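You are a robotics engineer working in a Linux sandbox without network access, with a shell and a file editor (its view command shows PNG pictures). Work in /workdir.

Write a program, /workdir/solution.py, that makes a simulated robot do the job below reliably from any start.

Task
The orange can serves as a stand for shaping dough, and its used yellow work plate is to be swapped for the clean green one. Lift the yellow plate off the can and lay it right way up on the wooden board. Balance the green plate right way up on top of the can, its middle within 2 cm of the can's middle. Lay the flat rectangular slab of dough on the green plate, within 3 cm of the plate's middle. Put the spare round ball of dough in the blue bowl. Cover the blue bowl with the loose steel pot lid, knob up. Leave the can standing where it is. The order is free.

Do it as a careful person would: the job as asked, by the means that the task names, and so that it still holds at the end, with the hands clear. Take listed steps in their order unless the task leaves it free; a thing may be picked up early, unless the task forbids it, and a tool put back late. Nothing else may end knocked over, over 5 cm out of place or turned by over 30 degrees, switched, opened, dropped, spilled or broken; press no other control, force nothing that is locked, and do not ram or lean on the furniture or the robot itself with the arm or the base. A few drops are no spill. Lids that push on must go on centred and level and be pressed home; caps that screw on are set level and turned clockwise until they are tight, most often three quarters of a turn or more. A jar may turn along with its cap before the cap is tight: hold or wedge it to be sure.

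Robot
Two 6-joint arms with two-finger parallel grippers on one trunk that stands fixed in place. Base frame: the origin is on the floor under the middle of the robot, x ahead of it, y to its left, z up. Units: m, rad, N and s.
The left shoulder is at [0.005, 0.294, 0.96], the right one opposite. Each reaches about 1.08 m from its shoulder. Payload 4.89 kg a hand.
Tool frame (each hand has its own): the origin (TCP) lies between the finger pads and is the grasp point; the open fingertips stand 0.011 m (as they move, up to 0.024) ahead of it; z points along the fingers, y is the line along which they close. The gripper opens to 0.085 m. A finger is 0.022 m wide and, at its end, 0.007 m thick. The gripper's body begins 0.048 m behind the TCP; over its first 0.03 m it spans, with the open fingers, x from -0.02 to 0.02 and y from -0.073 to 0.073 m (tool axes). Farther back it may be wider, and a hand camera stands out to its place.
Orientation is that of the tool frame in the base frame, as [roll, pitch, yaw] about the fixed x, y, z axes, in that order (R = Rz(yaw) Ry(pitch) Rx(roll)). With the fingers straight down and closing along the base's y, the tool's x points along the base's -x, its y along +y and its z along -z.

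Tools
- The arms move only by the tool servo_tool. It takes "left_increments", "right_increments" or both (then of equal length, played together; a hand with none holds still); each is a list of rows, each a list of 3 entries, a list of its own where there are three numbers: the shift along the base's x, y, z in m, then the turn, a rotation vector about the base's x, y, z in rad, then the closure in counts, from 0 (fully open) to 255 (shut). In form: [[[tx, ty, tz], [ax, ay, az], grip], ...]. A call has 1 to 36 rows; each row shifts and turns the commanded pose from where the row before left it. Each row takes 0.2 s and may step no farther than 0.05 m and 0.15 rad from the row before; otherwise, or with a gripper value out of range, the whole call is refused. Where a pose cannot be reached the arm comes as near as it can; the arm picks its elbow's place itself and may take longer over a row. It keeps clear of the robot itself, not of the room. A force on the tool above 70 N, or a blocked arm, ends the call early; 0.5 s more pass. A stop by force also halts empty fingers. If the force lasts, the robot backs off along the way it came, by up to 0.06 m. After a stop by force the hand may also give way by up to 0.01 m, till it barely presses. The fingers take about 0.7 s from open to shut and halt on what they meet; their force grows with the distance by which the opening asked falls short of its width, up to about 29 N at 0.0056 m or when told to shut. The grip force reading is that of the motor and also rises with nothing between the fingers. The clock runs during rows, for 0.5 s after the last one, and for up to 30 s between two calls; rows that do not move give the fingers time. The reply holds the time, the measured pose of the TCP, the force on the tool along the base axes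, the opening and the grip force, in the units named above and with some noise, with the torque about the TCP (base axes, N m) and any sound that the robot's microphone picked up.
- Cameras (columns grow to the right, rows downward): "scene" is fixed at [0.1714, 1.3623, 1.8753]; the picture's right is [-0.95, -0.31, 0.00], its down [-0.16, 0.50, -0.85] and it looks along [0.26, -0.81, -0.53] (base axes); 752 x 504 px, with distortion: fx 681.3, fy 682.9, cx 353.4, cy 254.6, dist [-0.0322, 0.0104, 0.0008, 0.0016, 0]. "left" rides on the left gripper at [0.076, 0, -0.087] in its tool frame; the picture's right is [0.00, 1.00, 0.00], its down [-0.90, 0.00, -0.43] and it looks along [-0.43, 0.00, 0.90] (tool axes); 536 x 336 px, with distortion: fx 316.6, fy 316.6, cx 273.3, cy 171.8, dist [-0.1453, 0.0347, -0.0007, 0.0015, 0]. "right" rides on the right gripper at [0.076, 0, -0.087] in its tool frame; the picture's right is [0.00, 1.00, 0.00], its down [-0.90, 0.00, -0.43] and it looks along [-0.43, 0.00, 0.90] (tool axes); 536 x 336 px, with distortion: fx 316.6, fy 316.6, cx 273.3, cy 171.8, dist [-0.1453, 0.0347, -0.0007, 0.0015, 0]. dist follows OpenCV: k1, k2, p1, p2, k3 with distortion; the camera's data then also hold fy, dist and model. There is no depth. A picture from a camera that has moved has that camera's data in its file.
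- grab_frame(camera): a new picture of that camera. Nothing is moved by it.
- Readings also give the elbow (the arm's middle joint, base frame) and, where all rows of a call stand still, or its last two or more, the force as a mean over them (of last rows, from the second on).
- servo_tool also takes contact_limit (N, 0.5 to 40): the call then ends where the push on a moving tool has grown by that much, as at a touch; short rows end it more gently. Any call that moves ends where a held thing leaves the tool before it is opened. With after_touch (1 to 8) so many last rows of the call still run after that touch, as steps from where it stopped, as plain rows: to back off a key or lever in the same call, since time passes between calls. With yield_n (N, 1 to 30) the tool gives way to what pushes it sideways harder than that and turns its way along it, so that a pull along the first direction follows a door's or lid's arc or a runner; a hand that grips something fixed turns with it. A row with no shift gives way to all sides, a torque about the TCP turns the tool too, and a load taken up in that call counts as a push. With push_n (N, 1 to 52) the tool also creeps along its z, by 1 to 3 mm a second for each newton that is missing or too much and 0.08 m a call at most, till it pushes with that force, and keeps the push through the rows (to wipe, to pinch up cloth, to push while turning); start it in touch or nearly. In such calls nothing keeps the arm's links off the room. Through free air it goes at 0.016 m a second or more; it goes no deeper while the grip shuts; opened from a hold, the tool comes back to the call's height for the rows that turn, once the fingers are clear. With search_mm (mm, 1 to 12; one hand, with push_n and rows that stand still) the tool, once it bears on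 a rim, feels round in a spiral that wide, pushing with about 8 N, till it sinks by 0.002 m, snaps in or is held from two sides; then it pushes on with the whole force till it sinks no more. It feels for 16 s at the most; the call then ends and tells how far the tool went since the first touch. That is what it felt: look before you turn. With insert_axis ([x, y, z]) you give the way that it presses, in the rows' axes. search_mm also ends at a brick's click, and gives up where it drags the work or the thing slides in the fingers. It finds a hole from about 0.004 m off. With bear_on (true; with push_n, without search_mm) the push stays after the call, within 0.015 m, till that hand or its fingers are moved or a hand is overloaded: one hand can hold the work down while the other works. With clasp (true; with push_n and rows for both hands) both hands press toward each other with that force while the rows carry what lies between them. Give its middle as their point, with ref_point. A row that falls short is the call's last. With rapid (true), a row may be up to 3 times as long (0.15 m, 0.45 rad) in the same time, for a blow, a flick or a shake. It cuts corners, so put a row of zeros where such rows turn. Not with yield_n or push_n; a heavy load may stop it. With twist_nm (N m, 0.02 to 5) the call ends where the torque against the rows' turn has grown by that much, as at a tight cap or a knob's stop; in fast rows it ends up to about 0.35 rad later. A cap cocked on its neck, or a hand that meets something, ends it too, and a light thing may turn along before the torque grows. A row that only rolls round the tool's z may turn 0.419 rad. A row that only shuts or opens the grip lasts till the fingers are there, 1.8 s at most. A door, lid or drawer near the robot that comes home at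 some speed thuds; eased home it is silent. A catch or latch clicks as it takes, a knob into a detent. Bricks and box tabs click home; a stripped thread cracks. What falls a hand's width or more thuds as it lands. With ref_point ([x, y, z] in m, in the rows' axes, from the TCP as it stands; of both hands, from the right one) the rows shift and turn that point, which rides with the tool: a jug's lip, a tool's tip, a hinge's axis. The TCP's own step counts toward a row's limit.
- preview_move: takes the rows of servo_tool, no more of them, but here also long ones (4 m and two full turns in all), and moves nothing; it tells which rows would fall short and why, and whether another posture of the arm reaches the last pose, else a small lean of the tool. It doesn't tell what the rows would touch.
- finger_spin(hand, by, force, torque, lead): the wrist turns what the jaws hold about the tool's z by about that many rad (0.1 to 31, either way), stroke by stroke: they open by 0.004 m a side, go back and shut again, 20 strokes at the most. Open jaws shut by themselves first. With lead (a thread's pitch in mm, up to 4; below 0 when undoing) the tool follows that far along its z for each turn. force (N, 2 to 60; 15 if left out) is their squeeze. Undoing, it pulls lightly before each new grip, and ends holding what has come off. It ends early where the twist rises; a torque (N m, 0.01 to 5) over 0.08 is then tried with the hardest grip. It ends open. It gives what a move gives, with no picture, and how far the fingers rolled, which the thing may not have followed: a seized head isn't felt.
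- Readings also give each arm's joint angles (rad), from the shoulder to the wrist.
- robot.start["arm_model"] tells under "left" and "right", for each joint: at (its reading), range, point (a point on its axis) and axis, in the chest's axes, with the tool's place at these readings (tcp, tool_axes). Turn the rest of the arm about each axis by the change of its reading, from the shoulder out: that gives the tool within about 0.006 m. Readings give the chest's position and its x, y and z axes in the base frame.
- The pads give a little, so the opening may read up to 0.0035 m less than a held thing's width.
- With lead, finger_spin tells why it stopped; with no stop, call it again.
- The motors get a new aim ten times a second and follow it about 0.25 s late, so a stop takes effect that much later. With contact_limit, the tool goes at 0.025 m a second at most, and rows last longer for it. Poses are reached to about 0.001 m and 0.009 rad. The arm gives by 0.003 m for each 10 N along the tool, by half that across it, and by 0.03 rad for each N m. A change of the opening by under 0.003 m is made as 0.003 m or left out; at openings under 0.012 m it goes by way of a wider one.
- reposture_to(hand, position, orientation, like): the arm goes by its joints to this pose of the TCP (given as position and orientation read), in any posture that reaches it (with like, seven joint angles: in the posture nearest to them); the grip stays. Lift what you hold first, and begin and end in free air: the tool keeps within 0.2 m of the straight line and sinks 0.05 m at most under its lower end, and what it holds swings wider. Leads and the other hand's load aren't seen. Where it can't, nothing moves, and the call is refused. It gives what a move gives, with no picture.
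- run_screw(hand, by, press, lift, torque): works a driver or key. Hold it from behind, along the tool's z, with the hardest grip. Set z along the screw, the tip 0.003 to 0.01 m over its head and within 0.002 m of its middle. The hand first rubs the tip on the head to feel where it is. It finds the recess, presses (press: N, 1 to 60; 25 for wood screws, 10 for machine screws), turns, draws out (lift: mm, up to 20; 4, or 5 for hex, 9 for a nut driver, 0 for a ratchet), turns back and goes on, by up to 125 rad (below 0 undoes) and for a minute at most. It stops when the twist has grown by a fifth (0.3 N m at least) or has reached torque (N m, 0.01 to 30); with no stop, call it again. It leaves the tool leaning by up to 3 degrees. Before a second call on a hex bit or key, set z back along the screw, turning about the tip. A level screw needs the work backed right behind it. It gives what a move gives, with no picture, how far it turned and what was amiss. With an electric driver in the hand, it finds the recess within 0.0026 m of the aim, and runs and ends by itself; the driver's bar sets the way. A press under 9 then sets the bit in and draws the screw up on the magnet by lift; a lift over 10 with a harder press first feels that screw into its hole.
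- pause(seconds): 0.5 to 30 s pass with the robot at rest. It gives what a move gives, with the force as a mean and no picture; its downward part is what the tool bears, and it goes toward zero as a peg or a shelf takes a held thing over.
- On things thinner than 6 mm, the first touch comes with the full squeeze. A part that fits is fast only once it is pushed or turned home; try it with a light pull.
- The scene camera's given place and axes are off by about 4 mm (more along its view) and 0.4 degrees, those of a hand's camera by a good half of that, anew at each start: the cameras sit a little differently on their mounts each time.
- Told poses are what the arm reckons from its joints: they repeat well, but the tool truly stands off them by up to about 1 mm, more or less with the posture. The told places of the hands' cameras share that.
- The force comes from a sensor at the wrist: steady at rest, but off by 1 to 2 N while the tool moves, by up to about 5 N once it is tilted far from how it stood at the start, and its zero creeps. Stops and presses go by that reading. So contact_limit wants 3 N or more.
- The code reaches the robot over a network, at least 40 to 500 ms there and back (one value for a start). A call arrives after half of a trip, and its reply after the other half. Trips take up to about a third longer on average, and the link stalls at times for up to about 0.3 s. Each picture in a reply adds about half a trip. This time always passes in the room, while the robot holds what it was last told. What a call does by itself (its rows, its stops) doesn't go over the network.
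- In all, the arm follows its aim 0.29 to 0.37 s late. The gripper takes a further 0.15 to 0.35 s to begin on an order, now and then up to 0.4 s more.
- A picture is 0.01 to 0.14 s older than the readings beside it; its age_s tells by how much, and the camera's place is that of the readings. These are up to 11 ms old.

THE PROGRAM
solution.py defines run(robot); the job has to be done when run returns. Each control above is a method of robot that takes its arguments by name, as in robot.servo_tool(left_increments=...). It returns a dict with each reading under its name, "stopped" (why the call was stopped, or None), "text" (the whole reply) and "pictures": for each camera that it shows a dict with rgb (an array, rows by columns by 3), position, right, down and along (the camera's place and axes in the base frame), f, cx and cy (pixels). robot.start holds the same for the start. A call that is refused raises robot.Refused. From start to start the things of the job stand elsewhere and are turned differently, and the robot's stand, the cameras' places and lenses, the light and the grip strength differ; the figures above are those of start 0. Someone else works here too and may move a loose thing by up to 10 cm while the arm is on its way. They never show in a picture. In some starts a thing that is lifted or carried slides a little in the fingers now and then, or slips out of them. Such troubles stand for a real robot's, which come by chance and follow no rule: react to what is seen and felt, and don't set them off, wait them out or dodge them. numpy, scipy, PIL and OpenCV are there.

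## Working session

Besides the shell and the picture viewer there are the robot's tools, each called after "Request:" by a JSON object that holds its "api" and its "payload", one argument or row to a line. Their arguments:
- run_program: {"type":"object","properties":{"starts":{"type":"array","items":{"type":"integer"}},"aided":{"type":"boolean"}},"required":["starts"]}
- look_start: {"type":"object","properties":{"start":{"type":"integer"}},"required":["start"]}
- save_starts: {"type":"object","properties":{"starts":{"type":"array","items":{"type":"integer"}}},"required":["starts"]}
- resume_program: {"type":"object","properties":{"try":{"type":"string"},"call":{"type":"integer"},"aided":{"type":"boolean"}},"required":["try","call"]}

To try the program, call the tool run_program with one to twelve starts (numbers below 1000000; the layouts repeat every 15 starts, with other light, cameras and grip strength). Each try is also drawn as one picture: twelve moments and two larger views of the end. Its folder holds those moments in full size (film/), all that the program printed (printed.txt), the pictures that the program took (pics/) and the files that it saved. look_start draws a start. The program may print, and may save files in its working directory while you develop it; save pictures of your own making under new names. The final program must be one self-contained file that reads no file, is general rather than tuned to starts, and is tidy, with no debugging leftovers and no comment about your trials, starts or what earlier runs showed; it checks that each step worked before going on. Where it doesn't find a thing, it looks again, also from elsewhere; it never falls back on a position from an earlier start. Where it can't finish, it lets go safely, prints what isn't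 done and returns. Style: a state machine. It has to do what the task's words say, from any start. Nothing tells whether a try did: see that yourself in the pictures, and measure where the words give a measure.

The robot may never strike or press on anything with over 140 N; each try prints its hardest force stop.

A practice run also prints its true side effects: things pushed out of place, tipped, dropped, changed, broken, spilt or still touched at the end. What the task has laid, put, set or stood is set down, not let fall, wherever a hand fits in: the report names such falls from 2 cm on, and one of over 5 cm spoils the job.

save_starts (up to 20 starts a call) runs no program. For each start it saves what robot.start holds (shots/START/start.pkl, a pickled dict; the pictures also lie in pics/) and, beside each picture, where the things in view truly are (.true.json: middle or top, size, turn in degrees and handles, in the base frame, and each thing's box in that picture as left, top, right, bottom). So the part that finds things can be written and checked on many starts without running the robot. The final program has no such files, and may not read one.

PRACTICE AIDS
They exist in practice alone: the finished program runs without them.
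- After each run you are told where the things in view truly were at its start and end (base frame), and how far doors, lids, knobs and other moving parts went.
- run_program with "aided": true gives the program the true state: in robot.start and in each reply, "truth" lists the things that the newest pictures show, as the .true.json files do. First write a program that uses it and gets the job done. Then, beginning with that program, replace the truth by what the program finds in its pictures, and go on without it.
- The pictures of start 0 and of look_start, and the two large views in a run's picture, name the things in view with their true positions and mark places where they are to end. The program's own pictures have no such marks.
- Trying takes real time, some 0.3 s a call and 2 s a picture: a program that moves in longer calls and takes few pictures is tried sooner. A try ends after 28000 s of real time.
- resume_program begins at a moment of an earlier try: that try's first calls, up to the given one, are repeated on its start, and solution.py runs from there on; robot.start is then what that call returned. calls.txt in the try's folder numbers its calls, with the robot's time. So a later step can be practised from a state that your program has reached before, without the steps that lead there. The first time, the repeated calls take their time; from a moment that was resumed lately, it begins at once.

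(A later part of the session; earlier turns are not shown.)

```bash
cd /workdir; cat /tmp/f1.txt /tmp/f2.txt | grep -v -E '^STATE|travel|held|closed|at grasp|down err|MOVED|  plan|  place'; grep travel /tmp/f1.txt | head -60
```

```text
=== start 0
  no route left [ 0.572 -0.046  1.064] [(array([ 0.52164882, -0.25486209,  0.99718114]), 0.009146148009357827), (array([ 0.57165601, -0.04603536,  1.0642192 ]), 0.015465808199735942)]
  no route left [0.535 0.017 1.064] [(array([ 0.52164882, -0.25486209,  0.99718114]), 0.009146148009357827), (array([0.53497945, 0.01749031, 1.0642192 ]), 0.025000000000000012)]
  no route left [0.537 0.005 1.064] [(array([ 0.52164882, -0.25486209,  0.99718114]), 0.009146148009357827), (array([0.53742521, 0.00519466, 1.0642192 ]), 0.025000000000000012)]
  no route left [ 0.541 -0.007  1.064] [(array([ 0.52164882, -0.25486209,  0.99718114]), 0.009146148009357827), (array([ 0.54145495, -0.00667656,  1.0642192 ]), 0.025000000000000012)]
  no route left [0.534 0.03  1.064] [(array([ 0.52164882, -0.25486209,  0.99718114]), 0.009146148009357827), (array([0.53415952, 0.03      , 1.0642192 ]), 0.025000000000000012)]
  no route left [ 0.582 -0.053  1.064] [(array([ 0.52164882, -0.25486209,  0.99718114]), 0.009146148009357827), (array([ 0.58207976, -0.05300029,  1.0642192 ]), 0.025000000000000012)]
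  no route left [0.535 0.043 1.064] [(array([ 0.52164882, -0.25486209,  0.99718114]), 0.009146148009357827), (array([0.53497945, 0.04250969, 1.0642192 ]), 0.025000000000000012)]
  no route left [0.537 0.055 1.064] [(array([ 0.52164882, -0.25486209,  0.99718114]), 0.009146148009357827), (array([0.53742521, 0.05480534, 1.0642192 ]), 0.025000000000000012)]
carry: no way to set the green down
  no route left [ 0.599 -0.201  1.036] [(array([0.7961946 , 0.08857633, 0.97311645]), 0.008285022623398076), (array([ 0.59886864, -0.20147442,  1.03561645]), 0.026286633954186386)]
  no route left [ 0.599 -0.201  1.036] [(array([0.7961946 , 0.08857633, 0.97311645]), 0.008285022623398076), (array([ 0.59868587, -0.20131413,  1.03561645]), 0.026286633954186414)]
  no route left [ 0.599 -0.202  1.036] [(array([0.7961946 , 0.08857633, 0.97311645]), 0.008285022623398076), (array([ 0.59907077, -0.20160948,  1.03561645]), 0.026286633954186393)]
  no route left [ 0.599 -0.201  1.036] [(array([0.7961946 , 0.08857633, 0.97311645]), 0.008285022623398076), (array([ 0.59852558, -0.20113136,  1.03561645]), 0.026286633954186393)]
  no route left [ 0.598 -0.201  1.036] [(array([0.7961946 , 0.08857633, 0.97311645]), 0.008285022623398076), (array([ 0.59839052, -0.20092923,  1.03561645]), 0.02628663395418642)]
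  no route left [ 0.598 -0.201  1.036] [(array([0.7961946 , 0.08857633, 0.97311645]), 0.008285022623398076), (array([ 0.598283  , -0.2007112 ,  1.03561645]), 0.0262866339541864)]
  no route left [ 0.602 -0.199  1.036] [(array([0.7961946 , 0.08857633, 0.97311645]), 0.008285022623398076), (array([ 0.60160948, -0.19907077,  1.03561645]), 0.026286633954186414)]
  no route left [ 0.598 -0.2    1.036] [(array([0.7961946 , 0.08857633, 0.97311645]), 0.008285022623398076), (array([ 0.59820486, -0.20048101,  1.03561645]), 0.026286633954186393)]
carry: no way to set the lid down
  no route left [ 0.597 -0.203  1.035] [(array([0.79563992, 0.08637085, 0.99275311]), 0.008285022623398062), (array([ 0.59739422, -0.20260578,  1.03525311]), 0.026286633954186518)]
  no route left [ 0.597 -0.202  1.035] [(array([0.79563992, 0.08637085, 0.99275311]), 0.008285022623398062), (array([ 0.59707639, -0.20224337,  1.03525311]), 0.026286633954186497)]
  no route left [ 0.598 -0.203  1.035] [(array([0.79563992, 0.08637085, 0.99275311]), 0.008285022623398062), (array([ 0.59775663, -0.20292361,  1.03525311]), 0.02628663395418629)]
  no route left [ 0.597 -0.202  1.035] [(array([0.79563992, 0.08637085, 0.99275311]), 0.008285022623398062), (array([ 0.59680858, -0.20184257,  1.03525311]), 0.026286633954186497)]
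  no route left [ 0.597 -0.201  1.035] [(array([0.79563992, 0.08637085, 0.99275311]), 0.008285022623398062), (array([ 0.59659538, -0.20141024,  1.03525311]), 0.026286633954186497)]
  no route left [ 0.596 -0.201  1.035] [(array([0.79563992, 0.08637085, 0.99275311]), 0.008285022623398062), (array([ 0.59644043, -0.20095378,  1.03525311]), 0.026286633954186497)]
  no route left [ 0.596 -0.2    1.035] [(array([0.79563992, 0.08637085, 0.99275311]), 0.008285022623398062), (array([ 0.59634639, -0.20048101,  1.03525311]), 0.026286633954186296)]
  no route left [ 0.596 -0.2    1.035] [(array([0.79563992, 0.08637085, 0.99275311]), 0.008285022623398062), (array([ 0.59631487, -0.2       ,  1.03525311]), 0.02628663395418649)]
carry: no way to set the lid down
  no route left [ 0.597 -0.202  1.035] [(array([0.79373961, 0.08653711, 1.01275311]), 0.008285022623398062), (array([ 0.59707639, -0.20224337,  1.03525311]), 0.02628663395418631)]
  no route left [ 0.597 -0.202  1.035] [(array([0.79373961, 0.08653711, 1.01275311]), 0.008285022623398062), (array([ 0.59680858, -0.20184257,  1.03525311]), 0.026286633954186324)]
  no route left [ 0.597 -0.203  1.035] [(array([0.79373961, 0.08653711, 1.01275311]), 0.008285022623398062), (array([ 0.59739422, -0.20260578,  1.03525311]), 0.026286633954186324)]
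  no route left [ 0.597 -0.201  1.035] [(array([0.79373961, 0.08653711, 1.01275311]), 0.008285022623398062), (array([ 0.59659538, -0.20141024,  1.03525311]), 0.026286633954186324)]
  no route left [ 0.596 -0.201  1.035] [(array([0.79373961, 0.08653711, 1.01275311]), 0.008285022623398062), (array([ 0.59644043, -0.20095378,  1.03525311]), 0.026286633954186324)]
  no route left [ 0.596 -0.2    1.035] [(array([0.79373961, 0.08653711, 1.01275311]), 0.008285022623398062), (array([ 0.59634639, -0.20048101,  1.03525311]), 0.026286633954186282)]
  no route left [ 0.598 -0.203  1.035] [(array([0.79373961, 0.08653711, 1.01275311]), 0.008285022623398062), (array([ 0.59775663, -0.20292361,  1.03525311]), 0.02628663395418631)]
  no route left [ 0.596 -0.2    1.035] [(array([0.79373961, 0.08653711, 1.01275311]), 0.008285022623398062), (array([ 0.59631487, -0.2       ,  1.03525311]), 0.02628663395418631)]
carry: no way to set the lid down
  no route left [ 0.597 -0.202  1.035] [(array([0.79315743, 0.08680858, 1.03275311]), 0.008285022623398062), (array([ 0.59707639, -0.20224337,  1.03525311]), 0.026286633954186324)]
  no route left [ 0.597 -0.202  1.035] [(array([0.79315743, 0.08680858, 1.03275311]), 0.008285022623398062), (array([ 0.59680858, -0.20184257,  1.03525311]), 0.026286633954186317)]
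  no route left [ 0.597 -0.201  1.035] [(array([0.79315743, 0.08680858, 1.03275311]), 0.008285022623398062), (array([ 0.59659538, -0.20141024,  1.03525311]), 0.026286633954186317)]
  no route left [ 0.596 -0.201  1.035] [(array([0.79315743, 0.08680858, 1.03275311]), 0.008285022623398062), (array([ 0.59644043, -0.20095378,  1.03525311]), 0.026286633954186317)]
  no route left [ 0.597 -0.203  1.035] [(array([0.79315743, 0.08680858, 1.03275311]), 0.008285022623398062), (array([ 0.59739422, -0.20260578,  1.03525311]), 0.02628663395418633)]
  no route left [ 0.596 -0.2    1.035] [(array([0.79315743, 0.08680858, 1.03275311]), 0.008285022623398062), (array([ 0.59634639, -0.20048101,  1.03525311]), 0.026286633954186324)]
  no route left [ 0.596 -0.2    1.035] [(array([0.79315743, 0.08680858, 1.03275311]), 0.008285022623398062), (array([ 0.59631487, -0.2       ,  1.03525311]), 0.026286633954186324)]
  no route left [ 0.596 -0.2    1.035] [(array([0.79315743, 0.08680858, 1.03275311]), 0.008285022623398062), (array([ 0.59634639, -0.19951899,  1.03525311]), 0.026286633954186324)]
carry: no way to set the lid down
  no route left [ 0.597 -0.202  1.035] [(array([0.79315743, 0.08680858, 1.05275311]), 0.008285022623398062), (array([ 0.59707639, -0.20224337,  1.03525311]), 0.026286633954186414)]
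  no route left [ 0.597 -0.202  1.035] [(array([0.79315743, 0.08680858, 1.05275311]), 0.008285022623398062), (array([ 0.59680858, -0.20184257,  1.03525311]), 0.02628663395418642)]
  no route left [ 0.597 -0.201  1.035] [(array([0.79315743, 0.08680858, 1.05275311]), 0.008285022623398062), (array([ 0.59659538, -0.20141024,  1.03525311]), 0.026286633954186407)]
  no route left [ 0.597 -0.203  1.035] [(array([0.79315743, 0.08680858, 1.05275311]), 0.008285022623398062), (array([ 0.59739422, -0.20260578,  1.03525311]), 0.02628663395418642)]
  no route left [ 0.596 -0.201  1.035] [(array([0.79315743, 0.08680858, 1.05275311]), 0.008285022623398062), (array([ 0.59644043, -0.20095378,  1.03525311]), 0.026286633954186407)]
  no route left [ 0.596 -0.2    1.035] [(array([0.79315743, 0.08680858, 1.05275311]), 0.008285022623398062), (array([ 0.59634639, -0.20048101,  1.03525311]), 0.026286633954186414)]
  no route left [ 0.596 -0.2    1.035] [(array([0.79315743, 0.08680858, 1.05275311]), 0.008285022623398062), (array([ 0.59631487, -0.2       ,  1.03525311]), 0.026286633954186414)]
  no route left [ 0.598 -0.203  1.035] [(array([0.79315743, 0.08680858, 1.05275311]), 0.008285022623398062), (array([ 0.59775663, -0.20292361,  1.03525311]), 0.026286633954186414)]
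carry: no way to set the lid down
  no route left [ 0.597 -0.202  1.035] [(array([0.79315743, 0.08680858, 1.07275311]), 0.006365129518040153), (array([ 0.59707639, -0.20224337,  1.03525311]), 0.026286633954186414)]
  no route left [ 0.597 -0.202  1.035] [(array([0.79315743, 0.08680858, 1.07275311]), 0.006365129518040153), (array([ 0.59680858, -0.20184257,  1.03525311]), 0.02628663395418642)]
  no route left [ 0.597 -0.203  1.035] [(array([0.79315743, 0.08680858, 1.07275311]), 0.006365129518040153), (array([ 0.59739422, -0.20260578,  1.03525311]), 0.02628663395418642)]
  no route left [ 0.597 -0.201  1.035] [(array([0.79315743, 0.08680858, 1.07275311]), 0.006365129518040153), (array([ 0.59659538, -0.20141024,  1.03525311]), 0.026286633954186407)]
  no route left [ 0.596 -0.201  1.035] [(array([0.79315743, 0.08680858, 1.07275311]), 0.006365129518040153), (array([ 0.59644043, -0.20095378,  1.03525311]), 0.026286633954186407)]
  no route left [ 0.596 -0.2    1.035] [(array([0.79315743, 0.08680858, 1.07275311]), 0.006365129518040153), (array([ 0.59634639, -0.20048101,  1.03525311]), 0.026286633954186414)]
  no route left [ 0.596 -0.2    1.035] [(array([0.79315743, 0.08680858, 1.07275311]), 0.006365129518040153), (array([ 0.59631487, -0.2       ,  1.03525311]), 0.026286633954186414)]
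  no route left [ 0.598 -0.203  1.035] [(array([0.79315743, 0.08680858, 1.07275311]), 0.006365129518040153), (array([ 0.59775663, -0.20292361,  1.03525311]), 0.026286633954186414)]
carry: no way to set the lid down
cpu 107.83124732971191 calls 118 time 413.5999999999999
=== start 1
  no route right [ 0.597 -0.018  1.064] [(array([ 0.57164882, -0.25486209,  0.99718114]), -0.0019999999999999983), (array([ 0.59699971, -0.01792024,  1.0642192 ]), 0.025000000000000012)]
  no route right [ 0.604 -0.028  1.064] [(array([ 0.57164882, -0.25486209,  0.99718114]), -0.0019999999999999983), (array([ 0.60396464, -0.02834399,  1.0642192 ]), 0.025000000000000012)]
  no route right [ 0.591 -0.007  1.064] [(array([ 0.57164882, -0.25486209,  0.99718114]), -0.0019999999999999983), (array([ 0.59145495, -0.00667656,  1.0642192 ]), 0.025000000000000012)]
  no route right [0.587 0.005 1.064] [(array([ 0.57164882, -0.25486209,  0.99718114]), -0.0019999999999999983), (array([0.58742521, 0.00519466, 1.0642192 ]), 0.025000000000000012)]
  no route right [0.585 0.017 1.064] [(array([ 0.57164882, -0.25486209,  0.99718114]), -0.0019999999999999983), (array([0.58497945, 0.01749031, 1.0642192 ]), 0.025000000000000012)]
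  no route right [0.584 0.03  1.064] [(array([ 0.57164882, -0.25486209,  0.99718114]), -0.0019999999999999983), (array([0.58415952, 0.03      , 1.0642192 ]), 0.025000000000000012)]
  no route right [0.585 0.043 1.064] [(array([ 0.57164882, -0.25486209,  0.99718114]), -0.0019999999999999983), (array([0.58497945, 0.04250969, 1.0642192 ]), 0.025000000000000012)]
  no route right [0.587 0.055 1.064] [(array([ 0.57164882, -0.25486209,  0.99718114]), -0.0019999999999999983), (array([0.58742521, 0.05480534, 1.0642192 ]), 0.025000000000000012)]
carry: no way to set the green down
  no route left [0.616 0.094 1.062] [(array([ 0.61207636, -0.11822661,  1.01534698]), -0.0019999999999996652), (array([0.61615024, 0.09384976, 1.0619231 ]), 0.025000000000000012)]
  no route left [0.625 0.102 1.062] [(array([ 0.61207636, -0.11822661,  1.01534698]), -0.0019999999999996652), (array([0.62503055, 0.10163758, 1.0619231 ]), 0.025000000000000012)]
  no route left [0.608 0.085 1.062] [(array([ 0.61207636, -0.11822661,  1.01534698]), -0.0019999999999996652), (array([0.60836242, 0.08496945, 1.0619231 ]), 0.025000000000000012)]
  no route left [0.602 0.075 1.062] [(array([ 0.61207636, -0.11822661,  1.01534698]), -0.0019999999999996652), (array([0.60180033, 0.0751486 , 1.0619231 ]), 0.025000000000000012)]
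  no route left [0.597 0.065 1.062] [(array([ 0.61207636, -0.11822661,  1.01534698]), -0.0019999999999996652), (array([0.59657627, 0.06455524, 1.0619231 ]), 0.025000000000000012)]
  no route left [0.593 0.053 1.062] [(array([ 0.61207636, -0.11822661,  1.01534698]), -0.0019999999999996652), (array([0.5927796 , 0.05337063, 1.0619231 ]), 0.025000000000000012)]
  no route left [0.59  0.042 1.062] [(array([ 0.61207636, -0.11822661,  1.01534698]), -0.0019999999999996652), (array([0.59047531, 0.04178615, 1.0619231 ]), 0.025000000000000012)]
  no route left [0.635 0.108 1.062] [(array([ 0.61207636, -0.11822661,  1.01534698]), -0.0019999999999996652), (array([0.6348514 , 0.10819967, 1.0619231 ]), 0.025000000000000012)]
carry: no way to set the green down
  no route left [0.593 0.053 1.062] [(array([ 0.57642721, -0.14838107,  1.03580892]), -0.00199999999999911), (array([0.5927796 , 0.05337063, 1.0619231 ]), 0.025000000000000012)]
  no route left [0.59  0.042 1.062] [(array([ 0.57642721, -0.14838107,  1.03580892]), -0.00199999999999911), (array([0.59047531, 0.04178615, 1.0619231 ]), 0.025000000000000012)]
  no route left [0.59  0.03  1.062] [(array([ 0.57642721, -0.14838107,  1.03580892]), -0.00199999999999911), (array([0.5897028, 0.03     , 1.0619231]), 0.025000000000000012)]
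  no route left [0.597 0.065 1.062] [(array([ 0.57642721, -0.14838107,  1.03580892]), -0.00199999999999911), (array([0.59657627, 0.06455524, 1.0619231 ]), 0.025000000000000012)]
  no route left [0.59  0.018 1.062] [(array([ 0.57642721, -0.14838107,  1.03580892]), -0.00199999999999911), (array([0.59047531, 0.01821385, 1.0619231 ]), 0.025000000000000012)]
  no route left [0.602 0.075 1.062] [(array([ 0.57642721, -0.14838107,  1.03580892]), -0.00199999999999911), (array([0.60180033, 0.0751486 , 1.0619231 ]), 0.025000000000000012)]
  no route left [0.593 0.007 1.062] [(array([ 0.57642721, -0.14838107,  1.03580892]), -0.00199999999999911), (array([0.5927796 , 0.00662937, 1.0619231 ]), 0.025000000000000012)]
  no route left [0.608 0.085 1.062] [(array([ 0.57642721, -0.14838107,  1.03580892]), -0.00199999999999911), (array([0.60836242, 0.08496945, 1.0619231 ]), 0.025000000000000012)]
carry: no way to set the green down
  no route left [0.59  0.018 1.062] [(array([ 0.56165739, -0.1845267 ,  1.05627086]), -0.001999999999998666), (array([0.59047531, 0.01821385, 1.0619231 ]), 0.025000000000000012)]
< truncated lines 95-641 >
...(array([ 0.57642721, -0.14838107,  1.03580892]), -0.0019999999999995547), (array([0.5927796 , 0.05337063, 1.0619231 ]), 0.025000000000000012)]
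  no route left [0.59  0.042 1.062] [(array([ 0.57642721, -0.14838107,  1.03580892]), -0.0019999999999995547), (array([0.59047531, 0.04178615, 1.0619231 ]), 0.025000000000000012)]
  no route left [0.59  0.03  1.062] [(array([ 0.57642721, -0.14838107,  1.03580892]), -0.0019999999999995547), (array([0.5897028, 0.03     , 1.0619231]), 0.025000000000000012)]
  no route left [0.597 0.065 1.062] [(array([ 0.57642721, -0.14838107,  1.03580892]), -0.0019999999999995547), (array([0.59657627, 0.06455524, 1.0619231 ]), 0.025000000000000012)]
  no route left [0.59  0.018 1.062] [(array([ 0.57642721, -0.14838107,  1.03580892]), -0.0019999999999995547), (array([0.59047531, 0.01821385, 1.0619231 ]), 0.025000000000000012)]
  no route left [0.602 0.075 1.062] [(array([ 0.57642721, -0.14838107,  1.03580892]), -0.0019999999999995547), (array([0.60180033, 0.0751486 , 1.0619231 ]), 0.025000000000000012)]
  no route left [0.593 0.007 1.062] [(array([ 0.57642721, -0.14838107,  1.03580892]), -0.0019999999999995547), (array([0.5927796 , 0.00662937, 1.0619231 ]), 0.025000000000000012)]
  no route left [0.608 0.085 1.062] [(array([ 0.57642721, -0.14838107,  1.03580892]), -0.0019999999999995547), (array([0.60836242, 0.08496945, 1.0619231 ]), 0.025000000000000012)]
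carry: no way to set the green down
  no route left [0.59  0.042 1.062] [(array([ 0.5687307 , -0.16209303,  1.05627086]), -0.0019999999999991106), (array([0.59047531, 0.04178615, 1.0619231 ]), 0.025000000000000012)]
  no route left [0.59  0.03  1.062] [(array([ 0.5687307 , -0.16209303,  1.05627086]), -0.0019999999999991106), (array([0.5897028, 0.03     , 1.0619231]), 0.025000000000000012)]
  no route left [0.59  0.018 1.062] [(array([ 0.5687307 , -0.16209303,  1.05627086]), -0.0019999999999991106), (array([0.59047531, 0.01821385, 1.0619231 ]), 0.025000000000000012)]
  no route left [0.593 0.053 1.062] [(array([ 0.5687307 , -0.16209303,  1.05627086]), -0.0019999999999991106), (array([0.5927796 , 0.05337063, 1.0619231 ]), 0.025000000000000012)]
  no route left [0.593 0.007 1.062] [(array([ 0.5687307 , -0.16209303,  1.05627086]), -0.0019999999999991106), (array([0.5927796 , 0.00662937, 1.0619231 ]), 0.025000000000000012)]
  no route left [0.597 0.065 1.062] [(array([ 0.5687307 , -0.16209303,  1.05627086]), -0.0019999999999991106), (array([0.59657627, 0.06455524, 1.0619231 ]), 0.025000000000000012)]
  no route left [0.602 0.075 1.062] [(array([ 0.5687307 , -0.16209303,  1.05627086]), -0.0019999999999991106), (array([0.60180033, 0.0751486 , 1.0619231 ]), 0.025000000000000012)]
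  no route left [0.608 0.085 1.062] [(array([ 0.5687307 , -0.16209303,  1.05627086]), -0.0019999999999991106), (array([0.60836242, 0.08496945, 1.0619231 ]), 0.025000000000000012)]
carry: no way to set the green down
  no route left [0.593 0.053 1.062] [(array([ 0.57675736, -0.14857168,  1.0767328 ]), -0.0019999999999986665), (array([0.5927796 , 0.05337063, 1.0619231 ]), 0.025000000000000012)]
  no route left [0.59  0.042 1.062] [(array([ 0.57675736, -0.14857168,  1.0767328 ]), -0.0019999999999986665), (array([0.59047531, 0.04178615, 1.0619231 ]), 0.025000000000000012)]
  no route left [0.59  0.03  1.062] [(array([ 0.57675736, -0.14857168,  1.0767328 ]), -0.0019999999999986665), (array([0.5897028, 0.03     , 1.0619231]), 0.025000000000000012)]
  no route left [0.597 0.065 1.062] [(array([ 0.57675736, -0.14857168,  1.0767328 ]), -0.0019999999999986665), (array([0.59657627, 0.06455524, 1.0619231 ]), 0.025000000000000012)]
  no route left [0.59  0.018 1.062] [(array([ 0.57675736, -0.14857168,  1.0767328 ]), -0.0019999999999986665), (array([0.59047531, 0.01821385, 1.0619231 ]), 0.025000000000000012)]
  no route left [0.602 0.075 1.062] [(array([ 0.57675736, -0.14857168,  1.0767328 ]), -0.0019999999999986665), (array([0.60180033, 0.0751486 , 1.0619231 ]), 0.025000000000000012)]
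  no route left [0.593 0.007 1.062] [(array([ 0.57675736, -0.14857168,  1.0767328 ]), -0.0019999999999986665), (array([0.5927796 , 0.00662937, 1.0619231 ]), 0.025000000000000012)]
  no route left [0.608 0.085 1.062] [(array([ 0.57675736, -0.14857168,  1.0767328 ]), -0.0019999999999986665), (array([0.60836242, 0.08496945, 1.0619231 ]), 0.025000000000000012)]
carry: no way to set the green down
  no route left [ 0.516 -0.224  1.094] [(array([ 0.59713273, -0.17619903,  1.22640401]), 0.07493542638497083), (array([ 0.51565927, -0.22417967,  1.09413463]), 0.02869978671463429)]
  no route left [ 0.516 -0.224  1.094] [(array([ 0.59713273, -0.17619903,  1.22640401]), 0.07493542638497083), (array([ 0.51565927, -0.22417967,  1.09413463]), 0.02869978671463429)]
  no route left [0.593 0.053 1.062] [(array([ 0.5769141 , -0.14868143,  1.09719474]), -0.0019999999999982224), (array([0.5927796 , 0.05337063, 1.0619231 ]), 0.025000000000000012)]
  no route left [0.59  0.042 1.062] [(array([ 0.5769141 , -0.14868143,  1.09719474]), -0.0019999999999982224), (array([0.59047531, 0.04178615, 1.0619231 ]), 0.025000000000000012)]
  no route left [0.59  0.03  1.062] [(array([ 0.5769141 , -0.14868143,  1.09719474]), -0.0019999999999982224), (array([0.5897028, 0.03     , 1.0619231]), 0.025000000000000012)]
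  no route left [0.59  0.018 1.062] [(array([ 0.5769141 , -0.14868143,  1.09719474]), -0.0019999999999982224), (array([0.59047531, 0.01821385, 1.0619231 ]), 0.025000000000000012)]
  no route left [0.597 0.065 1.062] [(array([ 0.5769141 , -0.14868143,  1.09719474]), -0.0019999999999982224), (array([0.59657627, 0.06455524, 1.0619231 ]), 0.025000000000000012)]
  no route left [0.602 0.075 1.062] [(array([ 0.5769141 , -0.14868143,  1.09719474]), -0.0019999999999982224), (array([0.60180033, 0.0751486 , 1.0619231 ]), 0.025000000000000012)]
  no route left [0.593 0.007 1.062] [(array([ 0.5769141 , -0.14868143,  1.09719474]), -0.0019999999999982224), (array([0.5927796 , 0.00662937, 1.0619231 ]), 0.025000000000000012)]
  no route left [0.608 0.085 1.062] [(array([ 0.5769141 , -0.14868143,  1.09719474]), -0.0019999999999982224), (array([0.60836242, 0.08496945, 1.0619231 ]), 0.025000000000000012)]
carry: no way to set the green down
  no route left [ 0.516 -0.224  1.115] [(array([ 0.59728947, -0.17630878,  1.24686595]), 0.06186750280259023), (array([ 0.51581601, -0.22428942,  1.11459657]), 0.013753155617552658)]
  no route left [ 0.516 -0.224  1.115] [(array([ 0.59728947, -0.17630878,  1.24686595]), 0.06186750280259023), (array([ 0.51581601, -0.22428942,  1.11459657]), 0.013753155617552658)]
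  no route left [0.59  0.018 1.062] [(array([ 0.56214428, -0.18482706,  1.11765668]), -0.0019999999999977783), (array([0.59047531, 0.01821385, 1.0619231 ]), 0.025000000000000012)]
  no route left [0.593 0.007 1.062] [(array([ 0.56214428, -0.18482706,  1.11765668]), -0.0019999999999977783), (array([0.5927796 , 0.00662937, 1.0619231 ]), 0.025000000000000012)]
  no route left [0.59  0.03  1.062] [(array([ 0.56214428, -0.18482706,  1.11765668]), -0.0019999999999977783), (array([0.5897028, 0.03     , 1.0619231]), 0.025000000000000012)]
  no route left [0.59  0.042 1.062] [(array([ 0.56214428, -0.18482706,  1.11765668]), -0.0019999999999977783), (array([0.59047531, 0.04178615, 1.0619231 ]), 0.025000000000000012)]
  no route left [ 0.597 -0.005  1.062] [(array([ 0.56214428, -0.18482706,  1.11765668]), -0.0019999999999977783), (array([ 0.59657627, -0.00455524,  1.0619231 ]), 0.025000000000000012)]
  no route left [0.593 0.053 1.062] [(array([ 0.56214428, -0.18482706,  1.11765668]), -0.0019999999999977783), (array([0.5927796 , 0.05337063, 1.0619231 ]), 0.025000000000000012)]
  no route left [0.597 0.065 1.062] [(array([ 0.56214428, -0.18482706,  1.11765668]), -0.0019999999999977783), (array([0.59657627, 0.06455524, 1.0619231 ]), 0.025000000000000012)]
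  no route left [0.602 0.075 1.062] [(array([ 0.56214428, -0.18482706,  1.11765668]), -0.0019999999999977783), (array([0.60180033, 0.0751486 , 1.0619231 ]), 0.025000000000000012)]
carry: no way to set the green down
Not done: balance the green plate on the can.
Not done: put the ball of dough in the bowl.
Not done: cover the bowl with the lid.
cpu 121.06791162490845 calls 81 time 280.1000000000001
=== start 12
  travel left [0.343 0.332 1.284] err [0. 0. 0.] legs [(178, np.float64(0.0614))] None
  travel right [ 0.339 -0.198  1.271] err [-0. -0.  0.] legs [(58, np.float64(0.0634))] None
  travel left [0.585 0.052 1.189] err [-0.  0.  0.] legs [(176, np.float64(0.0232))] None
  travel left [0.495 0.006 1.054] err [0. 0. 0.] legs [(65, np.float64(0.0232)), (24, np.float64(0.0467))] None
  travel left [0.479 0.193 0.97 ] err [0. 0. 0.] legs [(33, np.float64(0.0179)), (16, np.float64(0.0252))] None
  travel left [ 0.528 -0.143  1.107] err [-0.  0.  0.] legs [(76, np.float64(0.0248))] None
  travel left [ 0.483 -0.282  0.994] err [ 0. -0.  0.] legs [(60, np.float64(0.0161)), (39, np.float64(0.0148)), (58, np.float64(0.0084))] None
  travel left [0.343 0.332 1.284] err [0. 0. 0.] legs [(132, np.float64(0.0093)), (258, np.float64(0.0293))] None
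  travel right [ 0.544 -0.184  1.145] err [-0. -0.  0.] legs [(81, np.float64(0.0212))] None
  travel right [ 0.542 -0.076  1.012] err [0. 0. 0.] legs [(106, np.float64(0.0213))] None
  travel right [0.575 0.102 1.062] err [ 0. -0.  0.] legs [(9, np.float64(0.0189)), (38, np.float64(0.0189))] None
  travel right [ 0.736 -0.133  1.049] err [0. 0. 0.] legs [(11, np.float64(0.0232)), (59, np.float64(0.0232)), (30, np.float64(0.0236))] None
  travel right [ 0.75  -0.197  0.97 ] err [ 0. -0.  0.] legs [(20, np.float64(0.0175))] None
  travel right [0.625 0.036 1.073] err [0. 0. 0.] legs [(11, np.float64(0.0115)), (34, np.float64(0.0238)), (27, np.float64(0.0254))] None
  travel right [ 0.339 -0.198  1.271] err [-0. -0.  0.] legs [(164, np.float64(0.0321))] None
  travel left [ 0.745 -0.007  1.139] err [-0.  0.  0.] legs [(33, np.float64(0.0614)), (117, np.float64(0.0604))] None
  travel left [ 0.792 -0.08   0.975] err [0. 0. 0.] legs [(107, np.float64(0.0574)), (31, np.float64(0.016))] None
  travel left [ 0.6   -0.2    0.957] err [0. 0. 0.] legs [(25, np.float64(0.0114)), (15, np.float64(0.0172)), (13, np.float64(0.022))] None
  travel left [0.776 0.055 1.077] err [0. 0. 0.] legs [(66, np.float64(0.0201)), (29, np.float64(0.0182))] None
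  travel left [0.8   0.084 1.003] err [-0. -0.  0.] legs [(27, np.float64(0.0209)), (17, np.float64(0.0129))] None
  travel left [0.343 0.332 1.284] err [0. 0. 0.] legs [(66, np.float64(0.0028)), (58, np.float64(0.0581)), (121, np.float64(0.0328))] None
  travel left [0.736 0.094 1.091] err [-0.  0.  0.] legs [(163, np.float64(0.0343))] None
  travel left [0.798 0.074 1.021] err [-0. -0. -0.] legs [(123, np.float64(0.0209)), (42, np.float64(0.0155))] None
  travel left [0.343 0.332 1.284] err [0. 0. 0.] legs [(46, np.float64(-0.0004)), (153, np.float64(0.032))] None
  travel left [0.736 0.094 1.111] err [-0.  0.  0.] legs [(163, np.float64(0.0256))] None
  travel left [0.789 0.074 1.041] err [0. 0. 0.] legs [(147, np.float64(0.0284)), (18, np.float64(0.0245))] None
  travel left [0.343 0.332 1.284] err [0. 0. 0.] legs [(45, np.float64(0.0249)), (154, np.float64(0.0409))] None
  travel left [0.736 0.094 1.131] err [-0.  0.  0.] legs [(163, np.float64(0.0162))] None
  travel left [0.787 0.076 1.061] err [0. 0. 0.] legs [(140, np.float64(0.0175)), (13, np.float64(0.0273))] None
  travel left [0.343 0.332 1.284] err [0. 0. 0.] legs [(45, np.float64(0.0325)), (154, np.float64(0.0395))] None
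  travel left [0.736 0.094 1.151] err [-0.  0.  0.] legs [(29, np.float64(0.0614)), (109, np.float64(0.0531))] None
  travel left [0.787 0.076 1.081] err [ 0.  0. -0.] legs [(118, np.float64(0.0209)), (27, np.float64(0.0209))] None
  travel left [0.343 0.332 1.284] err [0. 0. 0.] legs [(44, np.float64(0.0298)), (154, np.float64(0.032))] None
  travel left [0.736 0.094 1.171] err [-0.  0.  0.] legs [(29, np.float64(0.0614)), (109, np.float64(0.0394))] None
  travel left [0.787 0.076 1.101] err [ 0. -0.  0.] legs [(140, np.float64(0.0168))] None
  travel left [0.343 0.332 1.284] err [0. 0. 0.] legs [(44, np.float64(0.0277)), (154, np.float64(0.0242))] None
  travel left [0.736 0.094 1.191] err [-0.  0.  0.] legs [(28, np.float64(0.0614)), (109, np.float64(0.0252))] None
  travel left [0.787 0.076 1.121] err [ 0.  0. -0.] legs [(140, np.float64(0.0252))] None
  travel left [ 0.597 -0.202  1.035] err [0. 0. 0.] legs [(17, np.float64(0.0017)), (35, np.float64(0.0205)), (19, np.float64(0.0263))] None
  travel left [0.343 0.332 1.284] err [0. 0. 0.] legs [(52, np.float64(0.0389)), (199, np.float64(0.0614))] None
  travel left [0.348 0.336 1.287] err [0. 0. 0.] legs [(150, np.float64(0.0523))] None
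  travel right [ 0.342 -0.203  1.276] err [-0. -0.  0.] legs [(87, np.float64(0.0075))] None
  travel left [0.621 0.034 1.186] err [-0.  0.  0.] legs [(187, np.float64(0.0509))] None
  travel left [0.545 0.006 1.054] err [0. 0. 0.] legs [(57, np.float64(0.0414)), (24, np.float64(0.0424))] None
  travel left [0.545 0.242 0.963] err [0. 0. 0.] legs [(40, np.float64(0.02)), (17, np.float64(0.025))] None
  travel left [0.348 0.336 1.287] err [0. 0. 0.] legs [(56, np.float64(0.0276)), (155, np.float64(0.0523))] None
  travel right [ 0.678 -0.071  1.075] err [-0. -0.  0.] legs [(137, np.float64(0.0358))] None
  travel right [ 0.766 -0.057  0.974] err [-0.  0.  0.] legs [(69, np.float64(0.0196)), (41, np.float64(0.0181))] None
  travel right [ 0.657 -0.175  1.01 ] err [0. 0. 0.] legs [(8, np.float64(0.0183)), (11, np.float64(0.0178)), (25, np.float64(0.0164)), (21, np.float64(0.0164)), (3, np.float64(0.013))] None
  travel right [ 0.644 -0.16   1.13 ] err [0. 0. 0.] legs [(16, np.float64(0.0204))] None
  travel right [ 0.533 -0.282  0.994] err [0. 0. 0.] legs [(107, np.float64(0.0204)), (86, np.float64(0.0258)), (24, np.float64(0.0093))] None
  travel right [ 0.342 -0.203  1.276] err [-0. -0.  0.] legs [(29, np.float64(0.0093)), (62, np.float64(0.0549))] None
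  travel left [ 0.597 -0.176  1.145] err [-0.  0.  0.] legs [(34, np.float64(0.0523)), (137, np.float64(0.0815))] None
  travel left [ 0.592 -0.076  1.012] err [0. 0. 0.] legs [(132, np.float64(0.0796)), (24, np.float64(0.0272))] None
  travel left [0.348 0.336 1.287] err [0. 0. 0.] legs [(173, np.float64(0.0171))] None
  travel left [ 0.597 -0.176  1.165] err [-0.  0.  0.] legs [(33, np.float64(0.0523)), (137, np.float64(0.0786))] None
  travel left [ 0.538 -0.121  1.033] err [0. 0. 0.] legs [(80, np.float64(0.0815)), (24, np.float64(0.0287))] None
  travel left [0.348 0.336 1.287] err [0. 0. 0.] legs [(217, np.float64(0.0259))] None
  travel left [ 0.597 -0.176  1.185] err [-0.  0.  0.] legs [(33, np.float64(0.0523)), (138, np.float64(0.067))] None
  travel left [ 0.515 -0.176  1.053] err [0. 0. 0.] legs [(70, np.float64(0.0299)), (83, np.float64(0.0175)), (21, np.float64(0.0162))] None
```

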